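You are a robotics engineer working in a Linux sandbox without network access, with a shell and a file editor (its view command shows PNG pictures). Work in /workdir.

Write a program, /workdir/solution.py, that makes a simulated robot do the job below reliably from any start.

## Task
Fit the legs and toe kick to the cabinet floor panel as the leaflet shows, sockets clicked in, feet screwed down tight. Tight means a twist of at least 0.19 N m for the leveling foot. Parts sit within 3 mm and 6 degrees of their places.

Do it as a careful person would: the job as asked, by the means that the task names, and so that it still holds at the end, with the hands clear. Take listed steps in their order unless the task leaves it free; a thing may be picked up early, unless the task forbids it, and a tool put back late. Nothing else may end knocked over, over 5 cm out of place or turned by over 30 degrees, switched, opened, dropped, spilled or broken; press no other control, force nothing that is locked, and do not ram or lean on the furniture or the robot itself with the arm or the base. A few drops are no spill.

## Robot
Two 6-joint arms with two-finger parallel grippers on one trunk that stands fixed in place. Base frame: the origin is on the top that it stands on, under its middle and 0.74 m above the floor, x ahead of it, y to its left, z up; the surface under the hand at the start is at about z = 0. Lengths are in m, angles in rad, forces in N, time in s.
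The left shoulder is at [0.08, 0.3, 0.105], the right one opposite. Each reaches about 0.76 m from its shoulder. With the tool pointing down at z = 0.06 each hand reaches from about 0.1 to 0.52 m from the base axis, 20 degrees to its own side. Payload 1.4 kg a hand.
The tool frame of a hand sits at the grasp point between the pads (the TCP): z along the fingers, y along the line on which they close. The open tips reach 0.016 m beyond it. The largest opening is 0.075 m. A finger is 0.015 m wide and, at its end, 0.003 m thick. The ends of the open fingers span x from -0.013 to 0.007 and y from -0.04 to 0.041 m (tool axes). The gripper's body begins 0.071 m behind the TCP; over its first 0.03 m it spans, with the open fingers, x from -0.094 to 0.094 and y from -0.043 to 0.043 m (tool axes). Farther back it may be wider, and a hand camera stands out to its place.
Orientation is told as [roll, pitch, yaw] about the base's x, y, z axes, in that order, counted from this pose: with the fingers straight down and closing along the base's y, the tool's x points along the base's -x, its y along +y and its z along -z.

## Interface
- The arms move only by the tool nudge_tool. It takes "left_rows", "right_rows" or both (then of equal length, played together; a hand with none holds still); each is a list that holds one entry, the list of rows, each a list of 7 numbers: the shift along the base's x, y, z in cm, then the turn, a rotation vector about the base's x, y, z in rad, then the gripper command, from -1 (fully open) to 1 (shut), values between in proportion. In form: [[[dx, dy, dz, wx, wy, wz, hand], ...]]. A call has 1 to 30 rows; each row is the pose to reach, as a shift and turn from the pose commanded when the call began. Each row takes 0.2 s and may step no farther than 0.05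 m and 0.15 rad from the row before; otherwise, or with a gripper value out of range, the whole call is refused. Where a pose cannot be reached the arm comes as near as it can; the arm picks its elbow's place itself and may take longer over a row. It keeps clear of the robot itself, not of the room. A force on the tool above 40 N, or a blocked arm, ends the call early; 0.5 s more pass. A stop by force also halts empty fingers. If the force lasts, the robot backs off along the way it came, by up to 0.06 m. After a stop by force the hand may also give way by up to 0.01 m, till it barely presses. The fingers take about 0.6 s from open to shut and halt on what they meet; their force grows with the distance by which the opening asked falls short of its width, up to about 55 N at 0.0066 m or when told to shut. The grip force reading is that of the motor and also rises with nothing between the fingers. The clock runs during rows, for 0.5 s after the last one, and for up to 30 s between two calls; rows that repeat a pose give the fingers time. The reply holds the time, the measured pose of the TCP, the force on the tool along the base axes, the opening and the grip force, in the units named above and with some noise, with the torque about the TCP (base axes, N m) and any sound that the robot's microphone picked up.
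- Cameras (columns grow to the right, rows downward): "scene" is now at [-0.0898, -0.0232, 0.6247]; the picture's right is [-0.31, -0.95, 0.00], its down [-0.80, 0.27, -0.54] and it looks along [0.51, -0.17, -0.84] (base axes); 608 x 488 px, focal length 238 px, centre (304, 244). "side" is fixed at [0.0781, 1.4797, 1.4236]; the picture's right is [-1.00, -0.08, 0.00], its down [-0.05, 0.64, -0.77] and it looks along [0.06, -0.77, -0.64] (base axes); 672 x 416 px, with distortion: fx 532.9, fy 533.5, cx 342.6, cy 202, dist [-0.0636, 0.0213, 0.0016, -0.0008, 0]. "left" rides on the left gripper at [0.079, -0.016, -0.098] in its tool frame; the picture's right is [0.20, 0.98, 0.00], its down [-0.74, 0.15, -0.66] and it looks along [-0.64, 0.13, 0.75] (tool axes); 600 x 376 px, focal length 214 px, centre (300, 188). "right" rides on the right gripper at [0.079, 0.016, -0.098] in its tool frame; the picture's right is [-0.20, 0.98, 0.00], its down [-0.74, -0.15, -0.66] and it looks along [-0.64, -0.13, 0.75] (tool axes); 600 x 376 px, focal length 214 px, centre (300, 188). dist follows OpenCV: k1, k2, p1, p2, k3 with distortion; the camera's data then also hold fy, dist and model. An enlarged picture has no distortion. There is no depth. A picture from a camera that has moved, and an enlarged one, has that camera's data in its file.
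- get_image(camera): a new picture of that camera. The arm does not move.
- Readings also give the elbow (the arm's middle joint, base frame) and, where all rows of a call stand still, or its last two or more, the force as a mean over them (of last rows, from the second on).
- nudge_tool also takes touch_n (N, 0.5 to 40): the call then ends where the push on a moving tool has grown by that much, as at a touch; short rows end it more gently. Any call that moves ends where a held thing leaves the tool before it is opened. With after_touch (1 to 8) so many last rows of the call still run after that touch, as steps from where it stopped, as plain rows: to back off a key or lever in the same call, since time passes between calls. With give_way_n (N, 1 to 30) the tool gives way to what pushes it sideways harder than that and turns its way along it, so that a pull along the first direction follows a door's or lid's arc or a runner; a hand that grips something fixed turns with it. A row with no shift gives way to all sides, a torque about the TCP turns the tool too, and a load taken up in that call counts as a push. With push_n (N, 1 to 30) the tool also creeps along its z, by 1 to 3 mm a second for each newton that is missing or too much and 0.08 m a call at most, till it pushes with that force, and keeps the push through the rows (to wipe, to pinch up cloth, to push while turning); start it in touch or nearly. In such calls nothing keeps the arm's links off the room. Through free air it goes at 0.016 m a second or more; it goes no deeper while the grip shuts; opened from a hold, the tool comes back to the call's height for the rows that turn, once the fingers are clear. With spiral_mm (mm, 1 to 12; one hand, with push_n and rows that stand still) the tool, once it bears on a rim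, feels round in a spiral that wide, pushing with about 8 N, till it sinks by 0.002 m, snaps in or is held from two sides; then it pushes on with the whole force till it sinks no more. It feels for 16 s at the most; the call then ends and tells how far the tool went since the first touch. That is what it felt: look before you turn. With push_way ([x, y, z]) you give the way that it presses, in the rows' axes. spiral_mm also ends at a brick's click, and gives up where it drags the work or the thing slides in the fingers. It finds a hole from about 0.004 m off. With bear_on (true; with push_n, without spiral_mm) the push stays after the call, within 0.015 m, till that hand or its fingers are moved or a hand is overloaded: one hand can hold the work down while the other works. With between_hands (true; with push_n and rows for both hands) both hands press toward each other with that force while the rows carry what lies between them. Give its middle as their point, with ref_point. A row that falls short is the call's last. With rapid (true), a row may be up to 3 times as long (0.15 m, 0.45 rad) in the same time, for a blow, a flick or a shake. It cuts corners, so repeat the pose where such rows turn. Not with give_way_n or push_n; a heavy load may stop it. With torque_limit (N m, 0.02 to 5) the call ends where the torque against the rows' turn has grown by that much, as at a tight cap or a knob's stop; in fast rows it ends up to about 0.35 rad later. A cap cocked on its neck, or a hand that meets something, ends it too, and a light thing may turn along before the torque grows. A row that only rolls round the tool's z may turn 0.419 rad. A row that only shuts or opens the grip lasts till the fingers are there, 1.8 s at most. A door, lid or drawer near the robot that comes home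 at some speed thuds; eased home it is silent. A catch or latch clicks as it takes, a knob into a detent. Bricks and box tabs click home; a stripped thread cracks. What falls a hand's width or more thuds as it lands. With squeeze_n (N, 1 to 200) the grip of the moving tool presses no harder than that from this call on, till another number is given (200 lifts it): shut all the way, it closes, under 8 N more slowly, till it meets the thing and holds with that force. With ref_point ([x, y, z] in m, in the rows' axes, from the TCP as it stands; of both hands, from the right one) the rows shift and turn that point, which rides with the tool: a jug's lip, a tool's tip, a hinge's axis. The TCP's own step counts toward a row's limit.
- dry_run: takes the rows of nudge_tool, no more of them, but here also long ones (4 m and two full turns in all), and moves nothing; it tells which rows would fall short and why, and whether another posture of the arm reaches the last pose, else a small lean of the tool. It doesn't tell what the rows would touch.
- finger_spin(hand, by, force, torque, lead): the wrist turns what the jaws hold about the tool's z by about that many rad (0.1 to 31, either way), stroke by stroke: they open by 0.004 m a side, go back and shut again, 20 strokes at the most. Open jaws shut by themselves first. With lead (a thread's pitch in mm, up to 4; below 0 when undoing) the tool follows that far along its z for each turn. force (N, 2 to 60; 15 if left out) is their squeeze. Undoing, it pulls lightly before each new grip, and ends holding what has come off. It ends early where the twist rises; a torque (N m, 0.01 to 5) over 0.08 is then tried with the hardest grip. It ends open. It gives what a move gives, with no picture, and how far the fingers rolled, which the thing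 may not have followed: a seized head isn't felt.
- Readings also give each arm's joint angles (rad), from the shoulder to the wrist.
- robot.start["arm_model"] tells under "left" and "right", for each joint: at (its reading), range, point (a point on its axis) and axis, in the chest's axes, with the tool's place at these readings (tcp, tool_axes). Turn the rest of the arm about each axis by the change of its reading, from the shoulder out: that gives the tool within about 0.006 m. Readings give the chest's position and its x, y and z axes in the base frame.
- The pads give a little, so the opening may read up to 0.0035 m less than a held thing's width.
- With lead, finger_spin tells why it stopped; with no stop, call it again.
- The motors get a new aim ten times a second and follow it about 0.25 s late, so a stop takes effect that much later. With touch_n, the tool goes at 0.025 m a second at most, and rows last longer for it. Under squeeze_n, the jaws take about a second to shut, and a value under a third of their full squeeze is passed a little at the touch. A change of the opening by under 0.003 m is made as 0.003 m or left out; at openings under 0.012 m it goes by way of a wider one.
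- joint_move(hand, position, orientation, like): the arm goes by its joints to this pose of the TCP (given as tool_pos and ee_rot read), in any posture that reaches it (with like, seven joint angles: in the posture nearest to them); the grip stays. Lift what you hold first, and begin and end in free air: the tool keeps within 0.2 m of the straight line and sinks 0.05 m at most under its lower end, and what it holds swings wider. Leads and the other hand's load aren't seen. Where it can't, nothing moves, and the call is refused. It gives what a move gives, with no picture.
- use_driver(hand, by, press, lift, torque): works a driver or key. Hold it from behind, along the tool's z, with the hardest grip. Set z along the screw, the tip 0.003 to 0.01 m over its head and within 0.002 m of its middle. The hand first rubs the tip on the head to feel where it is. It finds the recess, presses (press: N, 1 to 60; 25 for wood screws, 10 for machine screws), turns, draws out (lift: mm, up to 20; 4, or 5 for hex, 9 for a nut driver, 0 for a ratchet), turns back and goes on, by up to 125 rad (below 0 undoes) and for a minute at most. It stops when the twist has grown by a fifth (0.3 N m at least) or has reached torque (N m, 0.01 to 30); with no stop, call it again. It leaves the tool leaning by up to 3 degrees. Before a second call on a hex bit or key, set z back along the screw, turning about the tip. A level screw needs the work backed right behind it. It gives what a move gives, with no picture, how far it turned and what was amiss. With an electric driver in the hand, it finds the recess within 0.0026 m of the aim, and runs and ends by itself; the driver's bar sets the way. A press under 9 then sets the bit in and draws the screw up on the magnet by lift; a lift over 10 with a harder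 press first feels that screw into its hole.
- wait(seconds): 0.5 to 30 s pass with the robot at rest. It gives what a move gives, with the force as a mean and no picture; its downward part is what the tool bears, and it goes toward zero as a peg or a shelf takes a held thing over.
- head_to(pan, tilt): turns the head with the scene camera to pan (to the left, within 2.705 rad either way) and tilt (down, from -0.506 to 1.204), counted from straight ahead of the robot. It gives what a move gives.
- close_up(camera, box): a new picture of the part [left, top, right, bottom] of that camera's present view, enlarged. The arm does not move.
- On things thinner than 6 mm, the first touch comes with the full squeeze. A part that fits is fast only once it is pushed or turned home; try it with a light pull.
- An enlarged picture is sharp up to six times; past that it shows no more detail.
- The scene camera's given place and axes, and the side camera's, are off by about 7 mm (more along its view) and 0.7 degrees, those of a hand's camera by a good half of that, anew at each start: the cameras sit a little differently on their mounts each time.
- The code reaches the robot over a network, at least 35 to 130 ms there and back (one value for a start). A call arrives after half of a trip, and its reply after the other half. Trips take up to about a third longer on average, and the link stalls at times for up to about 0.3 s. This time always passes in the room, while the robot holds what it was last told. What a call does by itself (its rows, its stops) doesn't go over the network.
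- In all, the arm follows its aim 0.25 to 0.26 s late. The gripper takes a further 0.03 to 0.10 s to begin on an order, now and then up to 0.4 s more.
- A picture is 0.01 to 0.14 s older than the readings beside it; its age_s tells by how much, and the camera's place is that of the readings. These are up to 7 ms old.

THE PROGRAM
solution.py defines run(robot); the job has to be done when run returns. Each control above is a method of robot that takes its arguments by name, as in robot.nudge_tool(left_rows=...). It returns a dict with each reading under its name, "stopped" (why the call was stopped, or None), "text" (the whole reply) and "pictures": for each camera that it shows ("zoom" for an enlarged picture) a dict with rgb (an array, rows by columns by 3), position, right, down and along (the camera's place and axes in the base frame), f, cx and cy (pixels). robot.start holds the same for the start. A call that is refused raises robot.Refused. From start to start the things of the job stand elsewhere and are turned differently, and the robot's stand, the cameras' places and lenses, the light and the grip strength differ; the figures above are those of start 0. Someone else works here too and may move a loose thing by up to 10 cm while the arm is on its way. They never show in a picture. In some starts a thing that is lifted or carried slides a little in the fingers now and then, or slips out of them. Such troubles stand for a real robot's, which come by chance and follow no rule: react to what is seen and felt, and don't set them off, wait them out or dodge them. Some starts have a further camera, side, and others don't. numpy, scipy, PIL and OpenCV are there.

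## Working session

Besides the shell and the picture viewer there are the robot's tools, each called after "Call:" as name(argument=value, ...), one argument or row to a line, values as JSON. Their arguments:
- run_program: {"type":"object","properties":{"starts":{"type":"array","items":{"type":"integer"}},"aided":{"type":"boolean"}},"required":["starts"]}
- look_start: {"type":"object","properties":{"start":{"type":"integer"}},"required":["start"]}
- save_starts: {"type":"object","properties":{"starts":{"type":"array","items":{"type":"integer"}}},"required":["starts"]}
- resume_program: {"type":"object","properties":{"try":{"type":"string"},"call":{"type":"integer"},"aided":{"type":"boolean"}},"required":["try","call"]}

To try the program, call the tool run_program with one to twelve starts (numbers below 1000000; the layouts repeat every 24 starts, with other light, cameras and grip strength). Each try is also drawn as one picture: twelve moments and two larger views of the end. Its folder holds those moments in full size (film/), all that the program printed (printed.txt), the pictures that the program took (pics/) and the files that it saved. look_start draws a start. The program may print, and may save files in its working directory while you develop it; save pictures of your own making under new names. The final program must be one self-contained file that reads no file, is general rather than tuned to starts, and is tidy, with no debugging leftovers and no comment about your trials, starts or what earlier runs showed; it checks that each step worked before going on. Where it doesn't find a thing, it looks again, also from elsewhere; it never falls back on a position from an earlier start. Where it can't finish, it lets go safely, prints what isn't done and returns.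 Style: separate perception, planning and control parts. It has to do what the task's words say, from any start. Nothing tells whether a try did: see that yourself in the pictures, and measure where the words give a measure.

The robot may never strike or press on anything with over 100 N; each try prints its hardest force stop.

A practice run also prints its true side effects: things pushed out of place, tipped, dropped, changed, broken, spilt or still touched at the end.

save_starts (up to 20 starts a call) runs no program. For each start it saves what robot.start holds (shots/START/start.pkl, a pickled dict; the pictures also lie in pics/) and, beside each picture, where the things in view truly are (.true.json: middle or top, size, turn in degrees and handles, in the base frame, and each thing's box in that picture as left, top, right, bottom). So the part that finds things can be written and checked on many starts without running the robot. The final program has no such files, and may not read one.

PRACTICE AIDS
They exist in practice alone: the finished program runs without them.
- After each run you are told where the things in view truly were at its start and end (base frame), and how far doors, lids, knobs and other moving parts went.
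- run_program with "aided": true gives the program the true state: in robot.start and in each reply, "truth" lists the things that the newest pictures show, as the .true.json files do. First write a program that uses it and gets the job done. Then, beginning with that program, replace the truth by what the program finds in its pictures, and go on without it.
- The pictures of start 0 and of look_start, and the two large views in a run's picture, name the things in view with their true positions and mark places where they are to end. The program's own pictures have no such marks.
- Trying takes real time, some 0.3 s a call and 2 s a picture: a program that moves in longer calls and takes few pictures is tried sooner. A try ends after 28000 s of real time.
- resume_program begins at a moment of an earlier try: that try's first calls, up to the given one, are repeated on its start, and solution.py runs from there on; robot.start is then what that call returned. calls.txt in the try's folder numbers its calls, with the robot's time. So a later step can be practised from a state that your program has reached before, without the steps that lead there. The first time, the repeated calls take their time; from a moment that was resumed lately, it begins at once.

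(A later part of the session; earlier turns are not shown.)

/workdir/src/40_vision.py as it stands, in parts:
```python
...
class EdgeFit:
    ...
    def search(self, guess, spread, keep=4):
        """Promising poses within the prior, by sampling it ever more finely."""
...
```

```bash
cd /workdir; grep -E "seat|FOUND|FITTED|SETBACK|LOST|MOVED" runs/051_start122/out.txt | cut -c1-150 | head -20; ./build.sh; grep -c "find_in_seat" solution.py; cat build.sh
```

```text
[496 4s]     seat toe kick board q 0.82 n 226 s 1.4 d 0.34 [ 349 -218   24] None 
[496 4s]     FOUND toe kick board q 0.82 n 226 s 1.4 d 0.34 [ 349 -218   24] True 
[536 82s] FITTED toe kick board [-1.37 -0.6  -1.91 -1.44 60.95  1.5 ]
[563 138s] FITTED leveling foot [ 0.08 -0.08 -0.38 -6.16 18.49 -0.15]
[630 312s]    MOVED leveling foot 0.41 [-0.64 -0.26  0.01  0.03 -0.3  -0.89]
[652 351s] FITTED leveling foot [ 0.03  0.16 -0.26  8.63 17.   -0.13]
[745 553s] FITTED leveling foot [ -0.08   0.02  -0.2  -12.89   9.19   0.12]
[846 762s] FITTED leveling foot [ 0.19 -0.53 -0.09  6.95 14.71  1.31]
2547 solution.py
2
#!/bin/bash
# ./build.sh [final]
cd /workdir
if [ "$1" = final ]; then cat src/*.py | grep -v '#DEV' > solution.py; else cat src/*.py dev/hooks.py $1 > solution.py; fi
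python -c "import ast;ast.parse(open('solution.py').read())" && wc -l solution.py
```

Call:
run_program(
  starts=[120,112,122,124,125,126,127,128,129,130,131,132],
)

```text
start 120: the program ran to its end; ended at 1466 s after 903 calls; force stops 0; side effects: none; picture: runs/052_start120/film.png
truly, at the start (base frame, m): leg post middle [0.21, -0.425, 0.057], turned -90.0 degrees; leg post middle [0.28, -0.425, 0.057], turned -90.0 degrees; leg post middle [0.35, -0.425, 0.057], turned -90.0 degrees; leg post middle [0.42, -0.425, 0.057], turned -90.0 degrees; kick board clip middle [0.378, 0.135, 0.015], turned -83.0 degrees; kick board clip middle [0.415, 0.277, 0.015], turned -80.0 degrees; toe kick board middle [0.365, 0.08, 0.042], turned 0.0 degrees; leg socket middle [0.184, 0.14, 0.019], turned -96.0 degrees; leveling foot middle [0.099, -0.442, 0.02], turned -119.0 degrees; leg socket middle [0.146, 0.218, 0.019], turned -83.0 degrees; leveling foot middle [0.138, -0.596, 0.02], turned -50.0 degrees; leg socket middle [0.268, 0.155, 0.019], turned -68.0 degrees; leveling foot middle [0.275, -0.509, 0.02], turned -80.0 degrees; leg socket middle [0.248, 0.296, 0.019], turned -22.0 degrees; leveling foot middle [0.387, -0.517, 0.02], turned -59.0 degrees; screw box middle [0.358, -0.891, 0.238], turned -86.0 degrees
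truly, at the end (base frame, m): leg post middle [0.225, -0.305, 0.075], turned -92.0 degrees; leg post middle [0.225, -0.035, 0.075], turned -33.0 degrees; leg post middle [0.355, -0.305, 0.075], turned -88.0 degrees; leg post middle [0.355, -0.035, 0.075], turned -26.0 degrees; kick board clip middle [0.369, -0.034, 0.038], turned -90.0 degrees; kick board clip middle [0.369, -0.304, 0.038], turned -90.0 degrees; toe kick board middle [0.4, -0.17, 0.062], turned 90.0 degrees; leg socket middle [0.355, -0.305, 0.027], turned 150.0 degrees; leveling foot middle [0.225, -0.305, 0.124], turned -96.0 degrees; leg socket middle [0.225, -0.305, 0.027], turned -151.0 degrees; leveling foot middle [0.225, -0.035, 0.124], turned 22.0 degrees; leg socket middle [0.225, -0.035, 0.027], turned -91.0 degrees; leveling foot middle [0.355, -0.305, 0.124], turned -9.0 degrees; leg socket middle [0.355, -0.035, 0.027], turned -150.0 degrees; leveling foot middle [0.355, -0.035, 0.124], turned 41.0 degrees; cabinet floor panel middle [0.3, -0.17, 0.009], turned -90.0 degrees
Setback: the kick board clip is not where it was
All parts are fitted and the feet are tight.

start 112: the program ran to its end; ended at 1395 s after 856 calls; force stops 0; side effects: none; picture: runs/052_start112/film.png
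truly, at the start (base frame, m): leg post middle [0.16, -0.475, 0.057], turned -90.0 degrees; leg post middle [0.23, -0.475, 0.057], turned -90.0 degrees; leg post middle [0.3, -0.475, 0.057], turned -90.0 degrees; leg post middle [0.37, -0.475, 0.057], turned -90.0 degrees; kick board clip middle [0.363, 0.116, 0.015], turned -63.0 degrees; kick board clip middle [0.305, 0.253, 0.015], turned -99.0 degrees; toe kick board middle [0.315, 0.03, 0.042], turned 0.0 degrees; leg socket middle [0.141, 0.096, 0.019], turned -102.0 degrees; leveling foot middle [0.139, -0.574, 0.02], turned -91.0 degrees; leg socket middle [0.037, 0.129, 0.019], turned -78.0 degrees; leveling foot middle [0.027, -0.514, 0.02], turned -108.0 degrees; leg socket middle [0.226, 0.106, 0.019], turned -69.0 degrees; leveling foot middle [0.276, -0.562, 0.02], turned -80.0 degrees; leg socket middle [0.196, 0.195, 0.019], turned -36.0 degrees; leveling foot middle [0.335, -0.666, 0.02], turned -59.0 degrees; cabinet base leaflet middle [0.554, -0.342, 0.133], turned -86.0 degrees
truly, at the end (base frame, m): leg post middle [0.175, -0.355, 0.075], turned -153.0 degrees; leg post middle [0.174, -0.086, 0.075], turned 28.0 degrees; leg post middle [0.304, -0.085, 0.075], turned -28.0 degrees; leg post middle [0.305, -0.356, 0.075], turned -93.0 degrees; kick board clip middle [0.319, -0.355, 0.038], turned -90.0 degrees; kick board clip middle [0.319, -0.085, 0.038], turned -90.0 degrees; toe kick board middle [0.35, -0.221, 0.062], turned 90.0 degrees; leg socket middle [0.305, -0.355, 0.027], turned -152.0 degrees; leveling foot middle [0.174, -0.086, 0.124], turned 18.0 degrees; leg socket middle [0.174, -0.085, 0.027], turned -31.0 degrees; leveling foot middle [0.175, -0.356, 0.124], turned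 60.0 degrees; leg socket middle [0.304, -0.085, 0.027], turned -90.0 degrees; leveling foot middle [0.305, -0.085, 0.124], turned 46.0 degrees; leg socket middle [0.175, -0.355, 0.027], turned 28.0 degrees; leveling foot middle [0.305, -0.356, 0.124], turned 23.0 degrees; cabinet floor panel middle [0.249, -0.22, 0.009], turned -90.0 degrees
Setback: the leg socket is not where it was
All parts are fitted and the feet are tight.

start 122: the program ran to its end; ended at 1208 s after 722 calls; force stops 0; side effects: none; picture: runs/052_start122/film.png
truly, at the start (base frame, m): leg post middle [0.16, -0.475, 0.057], turned -90.0 degrees; leg post middle [0.23, -0.475, 0.057], turned -90.0 degrees; leg post middle [0.3, -0.475, 0.057], turned -90.0 degrees; leg post middle [0.37, -0.475, 0.057], turned -90.0 degrees; kick board clip middle [0.434, 0.118, 0.015], turned -74.0 degrees; kick board clip middle [0.231, 0.242, 0.015], turned -77.0 degrees; toe kick board middle [0.315, 0.03, 0.042], turned 0.0 degrees; leg socket middle [0.113, 0.096, 0.019], turned -97.0 degrees; leveling foot middle [0.045, -0.485, 0.02], turned -121.0 degrees; leg socket middle [0.022, 0.151, 0.019], turned -116.0 degrees; leveling foot middle [0.152, -0.672, 0.02], turned -84.0 degrees; leg socket middle [0.225, 0.104, 0.019], turned -74.0 degrees; leveling foot middle [0.363, -0.554, 0.02], turned -78.0 degrees; leg socket middle [0.134, 0.194, 0.019], turned -41.0 degrees; leveling foot middle [0.195, -0.59, 0.02], turned -73.0 degrees; cabinet base leaflet middle [0.557, -0.327, 0.133], turned -92.0 degrees
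truly, at the end (base frame, m): leg post middle [0.175, -0.355, 0.075], turned -91.0 degrees; leg post middle [0.175, -0.086, 0.075], turned 31.0 degrees; leg post middle [0.305, -0.085, 0.075], turned -30.0 degrees; leg post middle [0.305, -0.356, 0.075], turned -30.0 degrees; kick board clip middle [0.319, -0.086, 0.037], turned -89.0 degrees; kick board clip middle [0.32, -0.355, 0.037], turned -90.0 degrees; toe kick board middle [0.254, -0.029, 0.027], turned 0.0 degrees; leg socket middle [0.305, -0.085, 0.027], turned -150.0 degrees; leveling foot middle [0.045, -0.485, 0.02], turned -121.0 degrees; leg socket middle [0.175, -0.355, 0.027], turned 89.0 degrees; leveling foot middle [0.152, -0.672, 0.02], turned -84.0 degrees; leg socket middle [0.175, -0.085, 0.027], turned -150.0 degrees; leveling foot middle [0.363, -0.554, 0.02], turned -78.0 degrees; leg socket middle [0.305, -0.355, 0.027], turned 89.0 degrees; leveling foot middle [0.195, -0.59, 0.02], turned -73.0 degrees; cabinet floor panel middle [0.25, -0.22, 0.009], turned -90.0 degrees
Setback: the leveling foot can't be found
Setback: the leg socket is not where it was
Setback: stopped in row 7 (right hand): the held thing left the tool; the commanded pose is now the
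Setback: the toe kick board is not where it was
Setback: the toe kick board can't be found
Setback: the toe kick board is not where it was
Setback: the toe kick board is not where it was
Setback: the toe kick board is not where it was
Setback: the toe kick board is not where it was
Setback: the toe kick board is not where it was
Setback: the toe kick board can't be found
Setback: no hand can do this with the toe kick board
Not fitted: toe kick board, leveling foot, leveling foot, leveling foot, leveling foot

start 124: the simulator could not run this start; take another

start 125: the program ran to its end; ended at 1433 s after 885 calls; force stops 0; side effects: none; picture: runs/052_start125/film.png
truly, at the start (base frame, m): leg post middle [0.21, -0.425, 0.057], turned -90.0 degrees; leg post middle [0.28, -0.425, 0.057], turned -90.0 degrees; leg post middle [0.35, -0.425, 0.057], turned -90.0 degrees; leg post middle [0.42, -0.425, 0.057], turned -90.0 degrees; kick board clip middle [0.478, 0.166, 0.015], turned -56.0 degrees; kick board clip middle [0.413, 0.293, 0.015], turned -86.0 degrees; toe kick board middle [0.365, 0.08, 0.042], turned 0.0 degrees; leg socket middle [0.101, 0.083, 0.019], turned -59.0 degrees; leveling foot middle [0.103, -0.48, 0.02], turned -83.0 degrees; leg socket middle [0.192, 0.189, 0.019], turned -78.0 degrees; leveling foot middle [0.152, -0.577, 0.02], turned -52.0 degrees; leveling foot middle [0.31, -0.519, 0.02], turned -88.0 degrees; leg socket middle [0.29, 0.234, 0.019], turned -75.0 degrees; leveling foot middle [0.36, -0.615, 0.02], turned -52.0 degrees; screw box middle [0.358, -0.891, 0.238], turned -86.0 degrees; screw box middle [0.359, -0.89, 0.298], turned -88.0 degrees
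truly, at the end (base frame, m): leg post middle [0.225, -0.305, 0.075], turned -95.0 degrees; leg post middle [0.225, -0.035, 0.075], turned 25.0 degrees; leg post middle [0.355, -0.305, 0.075], turned -85.0 degrees; leg post middle [0.355, -0.035, 0.075], turned -27.0 degrees; kick board clip middle [0.37, -0.305, 0.038], turned -91.0 degrees; kick board clip middle [0.37, -0.035, 0.038], turned -90.0 degrees; toe kick board middle [0.4, -0.171, 0.062], turned 90.0 degrees; leg socket middle [0.355, -0.305, 0.027], turned -29.0 degrees; leveling foot middle [0.225, -0.035, 0.124], turned -3.0 degrees; leg socket middle [0.225, -0.304, 0.027], turned 147.0 degrees; leveling foot middle [0.225, -0.305, 0.124], turned 15.0 degrees; leg socket middle [0.225, -0.034, 0.027], turned -92.0 degrees; leveling foot middle [0.356, -0.035, 0.124], turned 55.0 degrees; leg socket middle [0.355, -0.035, 0.027], turned -91.0 degrees; leveling foot middle [0.355, -0.305, 0.124], turned -48.0 degrees; cabinet floor panel middle [0.3, -0.17, 0.009], turned -90.0 degrees
Setback: the leveling foot is not where it was
All parts are fitted and the feet are tight.

start 126: the program ran to its end; ended at 1421 s after 868 calls; force stops 0; side effects: none; picture: runs/052_start126/film.png
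truly, at the start (base frame, m): leg post middle [0.21, -0.425, 0.057], turned -90.0 degrees; leg post middle [0.28, -0.425, 0.057], turned -90.0 degrees; leg post middle [0.35, -0.425, 0.057], turned -90.0 degrees; leg post middle [0.42, -0.425, 0.057], turned -90.0 degrees; kick board clip middle [0.402, 0.17, 0.015], turned -79.0 degrees; kick board clip middle [0.522, 0.169, 0.015], turned -97.0 degrees; toe kick board middle [0.365, 0.08, 0.042], turned 0.0 degrees; leg socket middle [0.119, 0.058, 0.019], turned -67.0 degrees; leveling foot middle [0.131, -0.515, 0.02], turned -74.0 degrees; leg socket middle [0.208, 0.187, 0.019], turned -92.0 degrees; leveling foot middle [0.21, -0.545, 0.02], turned -84.0 degrees; leg socket middle [0.292, 0.165, 0.019], turned -68.0 degrees; leveling foot middle [0.382, -0.514, 0.02], turned -79.0 degrees; leg socket middle [0.206, 0.288, 0.019], turned -91.0 degrees; leveling foot middle [0.392, -0.628, 0.02], turned -45.0 degrees; screw box middle [0.358, -0.891, 0.238], turned -86.0 degrees
truly, at the end (base frame, m): leg post middle [0.225, -0.304, 0.075], turned -19.0 degrees; leg post middle [0.225, -0.034, 0.075], turned -34.0 degrees; leg post middle [0.356, -0.304, 0.075], turned -86.0 degrees; leg post middle [0.355, -0.034, 0.075], turned -27.0 degrees; kick board clip middle [0.37, -0.034, 0.038], turned -90.0 degrees; kick board clip middle [0.37, -0.304, 0.038], turned -90.0 degrees; toe kick board middle [0.4, -0.168, 0.062], turned 90.0 degrees; leg socket middle [0.225, -0.304, 0.027], turned 101.0 degrees; leveling foot middle [0.225, -0.304, 0.124], turned 14.0 degrees; leg socket middle [0.355, -0.304, 0.027], turned 150.0 degrees; leveling foot middle [0.225, -0.034, 0.124], turned -24.0 degrees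; leg socket middle [0.225, -0.034, 0.027], turned -151.0 degrees; leveling foot middle [0.355, -0.034, 0.124], turned 41.0 degrees; leg socket middle [0.355, -0.034, 0.027], turned -151.0 degrees; leveling foot middle [0.356, -0.304, 0.124], turned 2.0 degrees; cabinet floor panel middle [0.3, -0.169, 0.009], turned -90.0 degrees
Setback: the leg socket is not where it was
All parts are fitted and the feet are tight.

start 127: the program ran to its end; ended at 1662 s after 1049 calls; force stops 0; side effects: none; picture: runs/052_start127/film.png
truly, at the start (base frame, m): leg post middle [0.21, -0.425, 0.057], turned -90.0 degrees; leg post middle [0.28, -0.425, 0.057], turned -90.0 degrees; leg post middle [0.35, -0.425, 0.057], turned -90.0 degrees; leg post middle [0.42, -0.425, 0.057], turned -90.0 degrees; kick board clip middle [0.417, 0.158, 0.015], turned -105.0 degrees; kick board clip middle [0.392, 0.277, 0.015], turned -66.0 degrees; toe kick board middle [0.365, 0.08, 0.042], turned 0.0 degrees; leg socket middle [0.142, 0.145, 0.019], turned -81.0 degrees; leveling foot middle [0.084, -0.439, 0.02], turned -98.0 degrees; leg socket middle [0.146, 0.232, 0.019], turned -89.0 degrees; leveling foot middle [0.158, -0.538, 0.02], turned -62.0 degrees; leg socket middle [0.271, 0.161, 0.019], turned -96.0 degrees; leveling foot middle [0.334, -0.511, 0.02], turned -86.0 degrees; leg socket middle [0.24, 0.274, 0.019], turned -34.0 degrees; leveling foot middle [0.254, -0.642, 0.02], turned -35.0 degrees; screw box middle [0.358, -0.891, 0.238], turned -86.0 degrees
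truly, at the end (base frame, m): leg post middle [0.225, -0.306, 0.075], turned -33.0 degrees; leg post middle [0.225, -0.035, 0.075], turned -33.0 degrees; leg post middle [0.355, -0.035, 0.075], turned -26.0 degrees; leg post middle [0.355, -0.305, 0.075], turned -86.0 degrees; kick board clip middle [0.37, -0.305, 0.038], turned -90.0 degrees; kick board clip middle [0.369, -0.035, 0.038], turned -90.0 degrees; toe kick board middle [0.4, -0.17, 0.062], turned 90.0 degrees; leg socket middle [0.355, -0.305, 0.027], turned 150.0 degrees; leveling foot middle [0.225, -0.035, 0.124], turned -120.0 degrees; leg socket middle [0.225, -0.305, 0.027], turned -30.0 degrees; leveling foot middle [0.225, -0.306, 0.124], turned 60.0 degrees; leg socket middle [0.224, -0.035, 0.027], turned -91.0 degrees; leveling foot middle [0.355, -0.035, 0.124], turned 29.0 degrees; leg socket middle [0.355, -0.035, 0.027], turned -90.0 degrees; leveling foot middle [0.355, -0.305, 0.124], turned 40.0 degrees; cabinet floor panel middle [0.3, -0.17, 0.009], turned -90.0 degrees
Setback: the leg socket doesn't go in
Setback: the arm would meet the robot's body
Setback: the leveling foot is not where it was
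All parts are fitted and the feet are tight.

start 128: the program ran to its end; ended at 1487 s after 898 calls; force stops 0; side effects: none; picture: runs/052_start128/film.png
truly, at the start (base frame, m): leg post middle [0.21, -0.425, 0.057], turned -90.0 degrees; leg post middle [0.28, -0.425, 0.057], turned -90.0 degrees; leg post middle [0.35, -0.425, 0.057], turned -90.0 degrees; leg post middle [0.42, -0.425, 0.057], turned -90.0 degrees; kick board clip middle [0.477, 0.172, 0.015], turned -71.0 degrees; kick board clip middle [0.414, 0.269, 0.015], turned -85.0 degrees; toe kick board middle [0.365, 0.08, 0.042], turned 0.0 degrees; leg socket middle [0.096, 0.077, 0.019], turned -124.0 degrees; leveling foot middle [0.098, -0.506, 0.02], turned -97.0 degrees; leg socket middle [0.177, 0.17, 0.019], turned -74.0 degrees; leveling foot middle [0.125, -0.611, 0.02], turned -70.0 degrees; leg socket middle [0.292, 0.165, 0.019], turned -68.0 degrees; leveling foot middle [0.335, -0.507, 0.02], turned -70.0 degrees; leg socket middle [0.191, 0.287, 0.019], turned -68.0 degrees; leveling foot middle [0.392, -0.634, 0.02], turned -50.0 degrees; screw box middle [0.358, -0.891, 0.238], turned -86.0 degrees
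truly, at the end (base frame, m): leg post middle [0.225, -0.305, 0.075], turned -34.0 degrees; leg post middle [0.225, -0.035, 0.075], turned 28.0 degrees; leg post middle [0.355, -0.305, 0.075], turned -86.0 degrees; leg post middle [0.355, -0.035, 0.075], turned -26.0 degrees; kick board clip middle [0.37, -0.305, 0.038], turned -90.0 degrees; kick board clip middle [0.37, -0.035, 0.038], turned -90.0 degrees; toe kick board middle [0.4, -0.169, 0.062], turned 90.0 degrees; leg socket middle [0.355, -0.305, 0.027], turned 150.0 degrees; leveling foot middle [0.225, -0.305, 0.124], turned 41.0 degrees; leg socket middle [0.225, -0.035, 0.027], turned -31.0 degrees; leveling foot middle [0.225, -0.035, 0.124], turned 2.0 degrees; leg socket middle [0.355, -0.035, 0.027], turned -150.0 degrees; leveling foot middle [0.355, -0.035, 0.124], turned 48.0 degrees; leg socket middle [0.225, -0.305, 0.027], turned 29.0 degrees; leveling foot middle [0.355, -0.305, 0.124], turned -24.0 degrees; cabinet floor panel middle [0.3, -0.17, 0.009], turned -90.0 degrees
Setback: the leveling foot can't be found
All parts are fitted and the feet are tight.

start 129: the program ran to its end; ended at 1482 s after 941 calls; force stops 0; side effects: none; picture: runs/052_start129/film.png
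truly, at the start (base frame, m): leg post middle [0.16, -0.475, 0.057], turned -90.0 degrees; leg post middle [0.23, -0.475, 0.057], turned -90.0 degrees; leg post middle [0.3, -0.475, 0.057], turned -90.0 degrees; leg post middle [0.37, -0.475, 0.057], turned -90.0 degrees; kick board clip middle [0.473, 0.103, 0.015], turned -97.0 degrees; kick board clip middle [0.371, 0.113, 0.015], turned -117.0 degrees; toe kick board middle [0.315, 0.03, 0.042], turned 0.0 degrees; leg socket middle [0.149, 0.117, 0.019], turned -98.0 degrees; leveling foot middle [0.093, -0.539, 0.02], turned -75.0 degrees; leg socket middle [0.157, 0.215, 0.019], turned -96.0 degrees; leveling foot middle [0.076, -0.668, 0.02], turned -103.0 degrees; leg socket middle [0.237, 0.104, 0.019], turned -71.0 degrees; leveling foot middle [0.266, -0.563, 0.02], turned -69.0 degrees; leg socket middle [0.242, 0.202, 0.019], turned -57.0 degrees; leveling foot middle [0.177, -0.64, 0.02], turned -53.0 degrees; cabinet base leaflet middle [0.537, -0.306, 0.133], turned -84.0 degrees
truly, at the end (base frame, m): leg post middle [0.175, -0.355, 0.075], turned -152.0 degrees; leg post middle [0.175, -0.084, 0.075], turned 28.0 degrees; leg post middle [0.305, -0.354, 0.075], turned -89.0 degrees; leg post middle [0.305, -0.084, 0.075], turned -27.0 degrees; kick board clip middle [0.32, -0.354, 0.038], turned -90.0 degrees; kick board clip middle [0.319, -0.084, 0.038], turned -90.0 degrees; toe kick board middle [0.35, -0.218, 0.062], turned 90.0 degrees; leg socket middle [0.305, -0.084, 0.027], turned -150.0 degrees; leveling foot middle [0.175, -0.084, 0.124], turned 76.0 degrees; leg socket middle [0.175, -0.355, 0.027], turned 150.0 degrees; leveling foot middle [0.175, -0.355, 0.124], turned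 -51.0 degrees; leg socket middle [0.305, -0.354, 0.027], turned -153.0 degrees; leveling foot middle [0.305, -0.084, 0.124], turned 88.0 degrees; leg socket middle [0.175, -0.084, 0.027], turned -90.0 degrees; leveling foot middle [0.305, -0.354, 0.124], turned -61.0 degrees; cabinet floor panel middle [0.25, -0.219, 0.009], turned -90.0 degrees
Setback: the fingers don't get round the toe kick board
All parts are fitted and the feet are tight.

start 130: the program ran to its end; ended at 1362 s after 844 calls; force stops 0; side effects: none; picture: runs/052_start130/film.png
truly, at the start (base frame, m): leg post middle [0.21, -0.425, 0.057], turned -90.0 degrees; leg post middle [0.28, -0.425, 0.057], turned -90.0 degrees; leg post middle [0.35, -0.425, 0.057], turned -90.0 degrees; leg post middle [0.42, -0.425, 0.057], turned -90.0 degrees; kick board clip middle [0.376, 0.167, 0.015], turned -72.0 degrees; kick board clip middle [0.431, 0.29, 0.015], turned -126.0 degrees; toe kick board middle [0.352, 0.081, 0.042], turned 0.0 degrees; leg socket middle [0.099, 0.122, 0.019], turned -60.0 degrees; leveling foot middle [0.132, -0.45, 0.02], turned -68.0 degrees; leg socket middle [0.183, 0.211, 0.019], turned -87.0 degrees; leveling foot middle [0.169, -0.639, 0.02], turned -65.0 degrees; leg socket middle [0.276, 0.161, 0.019], turned -78.0 degrees; leveling foot middle [0.339, -0.512, 0.02], turned -87.0 degrees; leg socket middle [0.292, 0.255, 0.019], turned -39.0 degrees; leveling foot middle [0.367, -0.596, 0.02], turned -44.0 degrees; screw box middle [0.359, -0.89, 0.298], turned -88.0 degrees
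truly, at the end (base frame, m): leg post middle [0.224, -0.305, 0.075], turned -32.0 degrees; leg post middle [0.225, -0.035, 0.075], turned 26.0 degrees; leg post middle [0.355, -0.305, 0.075], turned -87.0 degrees; leg post middle [0.355, -0.035, 0.075], turned -28.0 degrees; kick board clip middle [0.369, -0.305, 0.038], turned -90.0 degrees; kick board clip middle [0.37, -0.035, 0.038], turned -90.0 degrees; toe kick board middle [0.4, -0.17, 0.062], turned 90.0 degrees; leg socket middle [0.354, -0.305, 0.027], turned -31.0 degrees; leveling foot middle [0.224, -0.305, 0.124], turned -46.0 degrees; leg socket middle [0.224, -0.305, 0.027], turned 30.0 degrees; leveling foot middle [0.225, -0.035, 0.124], turned -10.0 degrees; leg socket middle [0.355, -0.035, 0.027], turned -152.0 degrees; leveling foot middle [0.355, -0.035, 0.124], turned 14.0 degrees; leg socket middle [0.225, -0.035, 0.027], turned -92.0 degrees; leveling foot middle [0.355, -0.305, 0.124], turned -58.0 degrees; cabinet floor panel middle [0.299, -0.17, 0.009], turned -90.0 degrees
Setback: the leg socket is not where it was
Setback: the toe kick board doesn't sit in its place
All parts are fitted and the feet are tight.

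start 131: the program ran to its end; ended at 1393 s after 845 calls; force stops 0; side effects: none; picture: runs/052_start131/film.png
truly, at the start (base frame, m): leg post middle [0.21, -0.225, 0.057], turned -90.0 degrees; leg post middle [0.28, -0.225, 0.057], turned -90.0 degrees; leg post middle [0.35, -0.225, 0.057], turned -90.0 degrees; leg post middle [0.42, -0.225, 0.057], turned -90.0 degrees; kick board clip middle [0.356, 0.35, 0.015], turned -95.0 degrees; kick board clip middle [0.39, 0.475, 0.015], turned -87.0 degrees; toe kick board middle [0.365, 0.28, 0.042], turned 0.0 degrees; leg socket middle [0.183, 0.339, 0.019], turned -100.0 degrees; leveling foot middle [0.13, -0.222, 0.02], turned -91.0 degrees; leg socket middle [0.196, 0.488, 0.019], turned -44.0 degrees; leveling foot middle [0.206, -0.321, 0.02], turned -100.0 degrees; leg socket middle [0.27, 0.369, 0.019], turned -83.0 degrees; leveling foot middle [0.412, -0.33, 0.02], turned -113.0 degrees; leg socket middle [0.294, 0.469, 0.019], turned -59.0 degrees; leveling foot middle [0.257, -0.436, 0.02], turned -94.0 degrees; cabinet floor panel middle [0.3, 0.03, 0.009], turned -90.0 degrees
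truly, at the end (base frame, m): leg post middle [0.355, 0.164, 0.075], turned -25.0 degrees; leg post middle [0.225, -0.106, 0.075], turned -30.0 degrees; leg post middle [0.355, -0.106, 0.075], turned -87.0 degrees; leg post middle [0.225, 0.164, 0.075], turned 25.0 degrees; kick board clip middle [0.37, -0.106, 0.038], turned -90.0 degrees; kick board clip middle [0.37, 0.164, 0.038], turned -90.0 degrees; toe kick board middle [0.4, 0.029, 0.062], turned -90.0 degrees; leg socket middle [0.225, -0.106, 0.027], turned -150.0 degrees; leveling foot middle [0.225, -0.106, 0.124], turned 97.0 degrees; leg socket middle [0.355, 0.164, 0.027], turned -149.0 degrees; leveling foot middle [0.225, 0.164, 0.124], turned -71.0 degrees; leg socket middle [0.225, 0.164, 0.027], turned -92.0 degrees; leveling foot middle [0.355, -0.106, 0.124], turned -82.0 degrees; leg socket middle [0.355, -0.106, 0.027], turned 149.0 degrees; leveling foot middle [0.355, 0.164, 0.124], turned -57.0 degrees; screw box middle [0.358, -0.691, 0.238], turned -86.0 degrees
All parts are fitted and the feet are tight.

start 132: the program ran to its end; ended at 1491 s after 879 calls; force stops 0; side effects: none; picture: runs/052_start132/film.png
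truly, at the start (base frame, m): leg post middle [0.21, -0.425, 0.057], turned -90.0 degrees; leg post middle [0.28, -0.425, 0.057], turned -90.0 degrees; leg post middle [0.35, -0.425, 0.057], turned -90.0 degrees; leg post middle [0.42, -0.425, 0.057], turned -90.0 degrees; kick board clip middle [0.431, 0.172, 0.015], turned -79.0 degrees; kick board clip middle [0.443, 0.277, 0.015], turned -79.0 degrees; toe kick board middle [0.365, 0.08, 0.042], turned 0.0 degrees; leg socket middle [0.12, 0.057, 0.019], turned -62.0 degrees; leveling foot middle [0.113, -0.417, 0.02], turned -114.0 degrees; leg socket middle [0.137, 0.198, 0.019], turned -45.0 degrees; leveling foot middle [0.18, -0.631, 0.02], turned -122.0 degrees; leg socket middle [0.277, 0.166, 0.019], turned -79.0 degrees; leveling foot middle [0.342, -0.517, 0.02], turned -83.0 degrees; leg socket middle [0.298, 0.267, 0.019], turned -32.0 degrees; leveling foot middle [0.224, -0.508, 0.02], turned -76.0 degrees; screw box middle [0.358, -0.891, 0.238], turned -86.0 degrees
truly, at the end (base frame, m): leg post middle [0.225, -0.305, 0.075], turned -35.0 degrees; leg post middle [0.225, -0.035, 0.075], turned 28.0 degrees; leg post middle [0.355, -0.304, 0.075], turned -90.0 degrees; leg post middle [0.355, -0.035, 0.075], turned -27.0 degrees; kick board clip middle [0.37, -0.305, 0.038], turned -91.0 degrees; kick board clip middle [0.37, -0.035, 0.038], turned -90.0 degrees; toe kick board middle [0.4, -0.169, 0.062], turned 90.0 degrees; leg socket middle [0.225, -0.035, 0.027], turned 29.0 degrees; leveling foot middle [0.225, -0.305, 0.124], turned 42.0 degrees; leg socket middle [0.225, -0.305, 0.027], turned 148.0 degrees; leveling foot middle [0.225, -0.034, 0.124], turned -63.0 degrees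; leg socket middle [0.355, -0.305, 0.027], turned -149.0 degrees; leveling foot middle [0.355, -0.035, 0.124], turned 78.0 degrees; leg socket middle [0.355, -0.035, 0.027], turned -91.0 degrees; leveling foot middle [0.355, -0.304, 0.124], turned 38.0 degrees; cabinet floor panel middle [0.3, -0.17, 0.009], turned -90.0 degrees
Setback: the leaflet can't be found
Setback: the leg socket is not where it was
All parts are fitted and the feet are tight.
```

```bash
cd /workdir; n=$(grep -n "LOST" runs/052_start122/out.txt | head -1 | cut -d: -f1); sed -n "$((n-32)),$((n+6))p" runs/052_start122/out.txt | cut -c1-230 | grep -v "track leg\|track lev\|track kick"; ls runs/052_start122/film
```

```text
[477 867s]   move right t 705.6 tool [142.3 -91.6 163.8] lead [ -128   105  -208   -58    93 -2153] F [2.5, 3.0, 3.1] T [0.03, -0.12, 0.01] w 0.075  
[478 868s]     track floor panel q 0.81 n 237 s 2.8 d 0.33 [ 249 -216    1] True 
[478 868s]     track toe kick board q 0.77 n 260 s 0.8 d 0.38 [315  35   4] True 
[479 869s]     track toe kick board q 0.76 n 90 s 1.8 d 0.38 [315  35   4] True 
[480 869s]   move right t 707.3 tool [194.1 -45.5 174.2] lead [  88 -184  183   55  -34 -250] F [-1.3, -3.4, -5.6] T [-0.05, 0.1, 0.12] w 0.0359  
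[481 871s]   move right t 708.9 tool [305.3  32.7 110.6] lead [ -12 -519  381   75 -260   74] F [-5.0, -9.1, -4.5] T [0.04, 0.06, 0.01] w 0.0359  
[482 871s]     track floor panel q 0.84 n 132 s 3.8 d 0.32 [ 251 -216    1] True 
[482 871s]     track toe kick board q 0.73 n 196 s 10.6 d 0.20 [315  34   4] True 
[483 872s]     track toe kick board q 0.74 n 196 s 5.7 d 0.20 [315  35   4] True 
[484 874s]   move right t 712.2 tool [310.4  33.5  92.6] lead [ -1  12 -81  76 -13   3] F [0.8, 1.1, 2.8] T [-0.07, 0.03, 0.02] w 0.0359  
[485 874s]     track floor panel q 0.86 n 111 s 2.3 d 0.31 [ 250 -217    0] True 
[485 874s]     track toe kick board q 0.72 n 197 s 14.4 d 0.18 [315  34   4] True 
[486 876s]   move right t 715.4 tool [310.4  34.6  66.2] lead [ -1  -2 -77  83   6  -2] F [0.3, 0.0, 2.9] T [-0.06, 0.08, 0.05] w 0.0359  
[486 876s] pick miss [ 0.32  0.4   2.54  1.81 -6.15  1.91] [-0.54  0.44  6.39  7.65 -2.08  0.16]
[487 878s]   move right t 718.6 tool [309.3  34.   63.4] lead [-1 12 -1 -5  5 -3] F [1.2, 1.7, 1.5] T [-0.03, 0.06, -0.03] w 0.0359  
[487 878s] pick miss [-0.75 -0.23 -0.3   1.81 -1.26 -0.38] [-1.07  0.28  6.18  8.55 -2.71 -0.03]
[488 880s]   move right t 719.9 tool [309.   33.9  63. ] lead [-1 14  1 -8  4 -3] F [0.5, 1.4, 3.8] T [-0.1, 0.11, -0.05] w 0.0118  
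[488 880s] gripped 0.0118 0.012
[489 882s]   move right t 721.3 tool [305.9  30.1  99.5] lead [  -1   16  146 -181    5   -4] F [-2.1, -4.8, -5.6] T [0.08, -0.07, -0.03] w 0.0118  
[490 888s]   move right t 725.1 tool [283.   -8.7 201.3] lead [  94  353 -133 -103  132 -541] F [2.9, 5.5, 1.6] T [0.01, -0.15, 0.01] w 0.0118  
[491 891s]   move right t 726.9 tool [257.  -59.2 226.6] lead [ 82  66  22 -78 188 931] F [1.4, 2.0, -0.8] T [-0.01, -0.05, -0.13] w 0.0  STOP row 7 (right hand): the held thing left the tool; the commanded  heard: thud
[491 891s] SETBACK stopped in row 7 (right hand): the held thing left the tool; the commanded pose is now the measured one 
[491 891s] LOST toe kick board 0.0
[492 892s]   move right t 728.1 tool [256.9 -58.9 226.3] lead [-1 -3  2 -2 -1 -2] F [0.9, 0.7, -0.3] T [0.02, 0.01, -0.03] w 0.0199  
[493 893s]   move right t 730.6 tool [141.2  -0.4 184.6] lead [-539 -102  -28   10  -41  660] F [-0.2, -5.0, -2.3] T [0.12, 0.11, -0.06] w 0.0747  
[494 894s]   move right t 731.4 tool [141.3  -0.2 184.3] lead [ 1  0 -1  1  2 -1] F [0.6, -1.5, -0.3] T [0.04, 0.03, -0.04] w 0.0747 ANCHOR 
[495 895s]    MOVED floor panel 0.02 [ -0.31 -19.83   0.08  -0.73   0.1   -5.23]
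[495 895s]     track floor panel q 0.82 n 54 s 23.9 d 0.33 [ 250 -237    1] True 
[495 895s]     seat toe kick board q 0.45 n 30 s 10.5 d 0.39 [ 362 -226    1] None 
00_0s.png
01_44s.png
02_93s.png
03_136s.png
04_205s.png
05_288s.png
06_402s.png
07_562s.png
08_770s.png
09_911s.png
10_1070s.png
11_1208s.png
```

View /workdir/runs/052_start122/film.png

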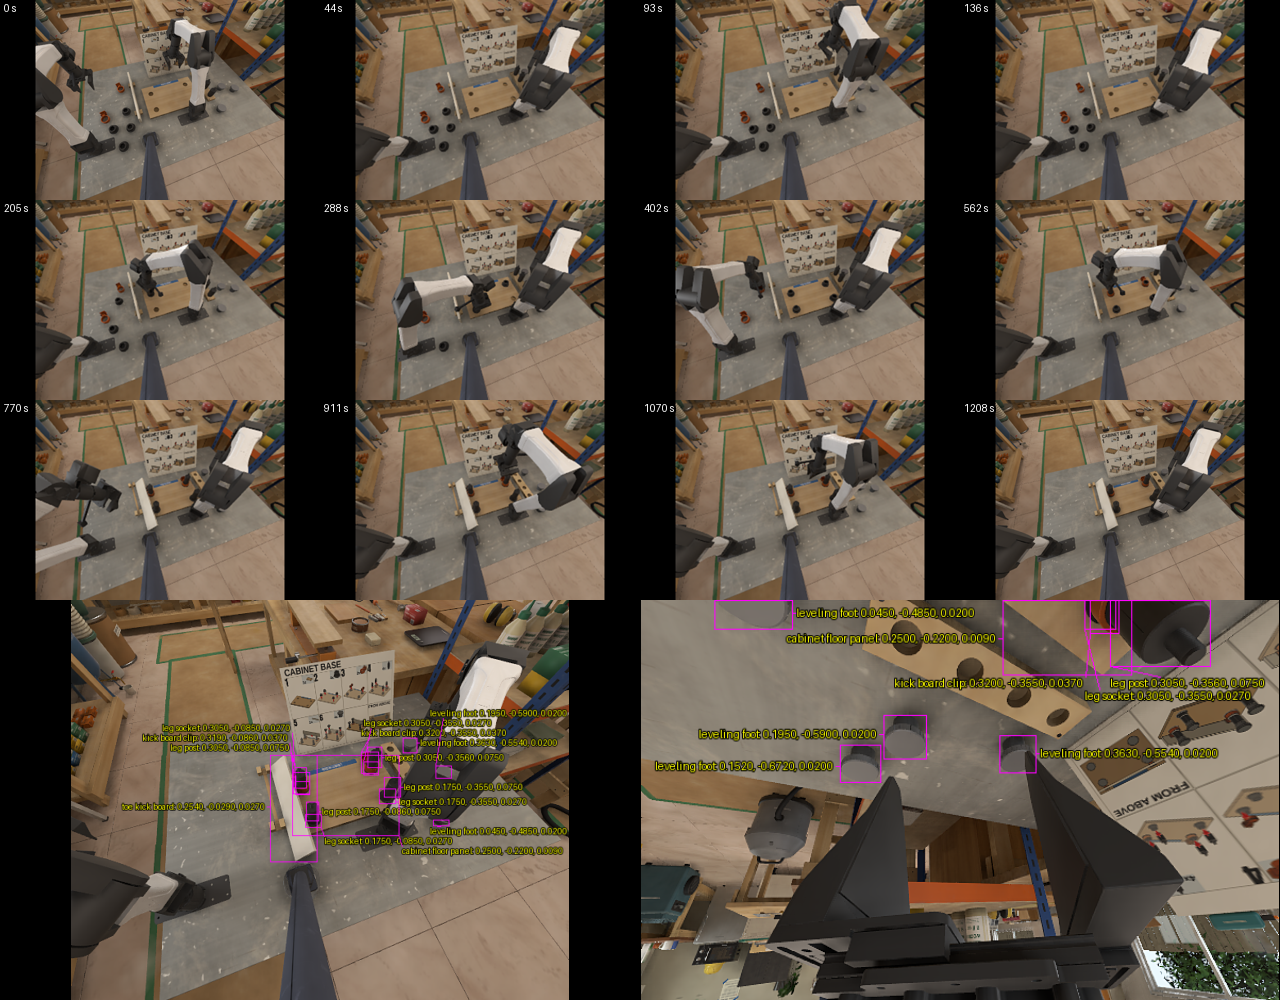

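```bash
cd /workdir; sb(){ n=$(grep -n "SETBACK $2" runs/$1/out.txt | head -1 | cut -d: -f1); sed -n "$((n-$3)),$((n+$4))p" runs/$1/out.txt | grep -vE "$5" | cut -c1-${6:-200}; echo; }; sb 052_start129 "the fingers don" 16 14 "track le|track kick"; sb 052_start127 "the leg socket doesn" 150 0 "track|move|true" 140; sb 052_start127 "the arm would" 6 6 "track" 250; grep -h "MOVED floor" runs/052*/out.txt | wc -l
```

```text
[429 871s]     track floor panel q 0.79 n 149 s 0.9 d 0.32 [ 246 -217    0] True 
[429 871s]     track toe kick board q 0.73 n 203 s 3.1 d 0.21 [314  31   5] True 
[430 872s]     track toe kick board q 0.72 n 203 s 1.1 d 0.21 [314  32   5] True 
[431 874s]   move right t 679.3 tool [308.1  31.6  90.2] lead [ -5  12 -93  88  -8  -7] F [1.1, 1.5, 1.5] T [-0.05, 0.04, -0.04] w 0.0355  
[432 875s]     track floor panel q 0.79 n 148 s 1.0 d 0.31 [ 246 -218    1] True 
[432 875s]     track toe kick board q 0.69 n 208 s 5.4 d 0.19 [314  31   5] True 
[433 877s]   move right t 682.5 tool [308.3  33.2  67.3] lead [  0  -3 -68  78   6  -2] F [0.2, 1.0, 2.1] T [-0.05, 0.09, 0.02] w 0.0355  
[433 877s] pick miss [-0.41  1.23  2.75  6.27 -8.36  1.55] [-0.42  0.5   5.92  5.12  0.28 -1.48]
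[434 880s]   move right t 685.7 tool [310.8  33.2  65.5] lead [  3  -1  20 -14  -1   1] F [1.2, 4.3, 3.5] T [-0.1, 0.05, -0.03] w 0.0355  
[434 880s] pick miss [ 2.1   1.21  0.99  1.71 -8.45 -0.25] [ 1.04  1.34  6.61  5.98 -3.94 -1.61]
[435 882s]   move right t 688.9 tool [307.   30.9  58.8] lead [-3  3 -3 -4  1 -3] F [1.3, 2.7, 1.7] T [-0.12, 0.1, 0.06] w 0.0355  
[435 882s] pick miss [-1.75 -1.03 -5.74 -6.94  3.07  1.16] [-0.18  0.62  2.59  2.51 -2.41 -1.03]
[435 882s] SETBACK the fingers don't get round the toe kick board 
[436 883s]   move right t 690.2 tool [306.2  29.8 100. ] lead [  -1    4  162 -179   -2    1] F [-0.7, -0.5, -2.6] T [0.07, -0.04, 0.01] w 0.0355  
[436 883s] checkpoint 436 []
[436 883s] CARRY right toe kick board [0.31 0.03 0.  ] [ 0.35 -0.22  0.03] True 2.8604297376263865 [-15.69 -15.69 -89.  ]
[437 884s]   move right t 691.5 tool [294.9  26.7 102.2] lead [  47   97 -171  105  137 -144] F [5.8, 9.0, 2.6] T [-0.12, 0.0, 0.06] w 0.0355  
[438 887s]   move right t 695.7 tool [ 191.9 -454.3  199.9] lead [1746  722 -340 -271   86 1058] F [4.3, -1.2, 4.8] T [-0.08, 0.04, -0.1] w 0.0355  
[439 889s]   move left t 698.9 tool [221.4 176.  163.2] lead [-1483    61  -195   198    40   141] F [2.2, 1.1, 3.3] T [0.05, 0.16, -0.04] w 0.0749  
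[440 890s]     track floor panel q 0.75 n 183 s 0.8 d 0.53 [ 246 -218    1] True 
[440 890s]     track toe kick board q 0.82 n 260 s 2.7 d 0.36 [314  31   5] True 
[441 891s]     track toe kick board q 0.83 n 83 s 2.5 d 0.36 [314  31   5] True 
[442 893s]   move left t 701.5 tool [288.3 183.3 182.5] lead [ -2  -1 -17 154 -96 885] F [0.9, -2.8, 3.5] T [0.07, 0.1, 0.06] w 0.0749  

[91 208s]    at [ 0.54  0.08 -1.89  0.49 -0.9  -3.85]
[92 211s]    at [-0.1   0.28 -3.16  2.61  1.28 -2.54]
[93 220s]    at [-2.74 -0.02 -3.4  -3.87 13.72 -0.72]
[97 228s]    pushed 28 [ -3.39  -1.53   7.59 -10.64   4.41  -1.53] 
[99 230s]    at [-3.05 -0.8  -2.23 -8.52 10.83 -3.95]
[108 249s]    at [ 0.32 -1.17  0.57 -3.03 -4.14 -1.97]
[109 251s]    at [-1.51  1.16 -2.76  8.27  5.1  -1.17]
[110 259s]    at [-0.95 -0.61 -3.08 -1.98  6.37 -1.86]
[114 267s]    pushed 28 [ -1.07  -1.38   7.53 -10.     2.1   -1.02] 
[116 268s]    at [-1.63 -1.48 -2.49 -8.26  7.02 -3.95]
[121 284s]    pushed 33 [ -2.28  -0.87   7.86 -14.76  -0.83   1.2 ] 
[123 285s]    at [ -2.35   0.03  -2.26 -12.17   7.38   0.62]
[127 298s]    pushed 37 [ -2.53  -2.83   6.85 -13.25   8.52  -1.07] 
[129 299s]    at [ -2.11  -2.24  -2.83 -12.84  17.8   -1.72]
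[138 319s]    at [ 0.42  1.48 -1.98  5.03  1.4   1.21]
[139 321s]    at [ 0.02  1.82 -2.85  6.14  4.2   1.36]
[140 329s]    at [-0.76  0.3  -3.28 -2.9   2.54 -0.35]
[144 337s]    pushed 28 [-0.52 -1.01  7.66 -6.86 -2.4  -0.91] 
[146 339s]    at [-0.57 -0.59 -2.38 -5.15  5.91 -3.02]
[151 355s]    pushed 33 [ -0.88  -2.58   7.77 -14.02  -2.1    0.18] 
[153 357s]    at [-1.41 -2.24 -2.4  -7.84 12.87 -3.29]
[157 371s]    pushed 37 [-1.29 -2.52  7.43 -8.16  2.49 -0.03] 
[159 372s]    at [-1.38 -2.19 -2.54 -6.42  7.9  -3.65]
[160 380s]    at [-1.49 -1.08 -3.5  -4.21  9.04  0.91]
[168 399s]    MOVED floor panel 0.72 [ 2.43  0.99  0.62 -2.09 -1.1   1.86]
[170 404s]    at [-2.43 -1.03 -1.29 -1.04  5.28 -3.09]
[171 406s]    at [-4.1  -1.37 -2.98  0.47  9.01 -5.86]
[172 415s]    at [  0.09  -3.85  -3.45 -13.3   -3.31   3.2 ]
[176 424s]    pushed 28 [  0.32  -5.17   7.28 -19.59  -6.06   0.86] 
[178 425s]    at [  1.32  -4.71  -2.53 -19.59  -5.06   2.45]
[181 428s] SETBACK the leg socket doesn't go in 

[317 732s] spin leg socket 3 
[321 734s]   move left t 543.0 tool [133.4 231.1  59.6] lead [  8 -20 -85 101  -2 -35] F [-0.5, -0.7, 2.5] T [0.02, 0.05, -0.01] w 0.0643   stops so far: 3
[323 737s]   move left t 545.7 tool [133.3 231.3  59.9] lead [  1   2  15 -18   3  -1] F [-0.6, 0.9, 2.0] T [-0.02, 0.07, -0.03] w 0.0643   stops so far: 3
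[323 737s] SETBACK the arm would meet the robot's body 
[324 738s]   move left t 547.4 tool [135.6 230.  141.9] lead [  -2    1  354 -362    1   -3] F [-1.9, 1.2, -3.8] T [-0.06, -0.09, -0.02] w 0.0643   stops so far: 3
[324 738s] checkpoint 324 []
[327 739s] CARRY left leg socket [0.13 0.23 0.  ] [ 0.1  -0.06  0.  ] False 11.461788817365534 [-1.75 19.95  9.9 ]
[328 740s]   move left t 549.1 tool [136.4 232.2  90.1] lead [   9 -185 -153  179   41  199] F [-0.3, -0.9, 3.1] T [0.06, 0.07, -0.03] w 0.0643   stops so far: 3
[329 740s]   move left t 549.9 tool [135.9 232.6  89.8] lead [ 0  0 -2 -1 -1  1] F [-1.2, 0.9, -0.3] T [0.02, -0.02, -0.03] w 0.0643 ANCHOR  stops so far: 3

10
```

```bash
cd /workdir/runs; cat > ../dev/st.py <<'E'
import glob,re,sys
for f in sorted(sum([glob.glob('/workdir/runs/%s_*/out.txt'%r) for r in sys.argv[1:]],[])):
    s=''
    for l in open(f):
        m=re.search(r'pushed (\d+) \[(.*?)\](.*)',l)
        if m: s+={28:'a',33:'b',37:'c'}.get(int(m[1]),'.')+('!' if 'snap' in m[3] else '')
        elif 'FITTED' in l: s+=' '
        elif 'SETBACK' in l: s+='#'
        elif 'MOVED floor' in l: s+='M'
    print(f.split('/')[3],s)
E
python3 ../dev/st.py 049 050 052; grep -n "STOP\|out of reach" 052_start127/out.txt | cut -c1-250 | head
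```

```text
049_start100 a! a! a! a! M. . . . . . . . . . . 
049_start101 a! a! a! a! . . . . . . . . . . . 
049_start102 MMa! a! a! a! . . . . . . . . . . . 
049_start103 a! a! #a! a! . . . . . . . . . . . 
049_start104 a! a! a! a! . . . . . . .. . . . . 
049_start105 a! a! aa! a! . #. . . . . .. . . . . 
049_start106 a! a! a! a! . . . . . . .. . . . . 
049_start107 a! a! a! a! . . M. . . . . . . . #. 
049_start108 aaaa! a! a! a! . . . . . . . #. #. #. . . . . 
049_start109 a! a! a! #a! . . . . . . . #. . . . . 
049_start110 aa! a! a! a! M. #. . . . . . . . . . 
049_start111 a! a! a! a! M. . . . . . . #. . . . . 
050_start112 MMMa! a! a! ###a! . . . . . . . #. #. . . . 
050_start113 a! a! a! #a! . . . . . . . . . . . 
050_start114 a! a! a! a! M. . . . . . . . . . . 
050_start115 a! a! a! a! . . . . . . . . . . . 
050_start116 a! a! a! a! ......#. . . . . . . . . . . 
050_start117 #abca! a! a! a! . . . . . . . . . . . 
050_start118 a! a! a! a! . . . . . . . . . . . 
050_start119 #a! a! a! a! . . . . . . . . . . . 
050_start120 MMMMMMa! Ma! Ma! Ma! M. M. . . . . M#. #. #. . . . M. 
050_start121 a! a! a! a! M. . . . . . . . . . . 
050_start122 Ma! a! a! Ma! . . . . . . . ########M##
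050_start123 a! a! a! #ab! . . . . . . . #. . . . . 
052_start112 a! a! #a! a! . . . . . . . . . . . 
052_start120 a! a! a! a! #. . . . . . . . . . M. 
052_start122 ##a! a! a! a! . . . . . . #M##M####MM###
052_start125 a! aa! a! a! . . . . . . . . . #. . 
052_start126 Ma! #a! a! a! . . . . . . . . . . . 
052_start127 aaabcabcMa#Mabca! a! a! #a! . . . . . . . . #. . . 
052_start128 #Ma! a! a! a! . . . . . . .. . . . . 
052_start129 a! a! Ma! a! . . . . . . #. . . . . 
052_start130 #a! a! a! a! . . . . . . . #. . . . . 
052_start131 a! a! a! a! . . . . . . . .. . . . 
052_start132 #a! a! a! #a! . . . . . . . . . . . 
320:[126 297s]   move left t 234.9 tool [343.8 -32.1  51.8] lead [  5  16  14 -25  23   1] F [-0.2, -0.9, 4.5] T [0.17, 0.11, 0.03] w 0.0384  STOP row 8 (left hand): the arm was blocked; the commanded pose is no stops so far: 1
368:[156 370s]   move left t 280.4 tool [343.2 -32.7  51.6] lead [  3   3  26 -31  17  -2] F [0.4, -1.2, 4.0] T [0.13, 0.03, 0.01] w 0.0382  STOP row 8 (left hand): the arm was blocked; the commanded pose is no stops so far: 2
487:[228 539s]   move left t 395.2 tool [341.7 -30.5  53.7] lead [ -1   4  17 -26  14  -1] F [1.0, -0.4, 4.5] T [0.15, 0.04, 0.05] w 0.0391  STOP row 7 (left hand): the arm was blocked; the commanded pose is no stops so far: 3
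```

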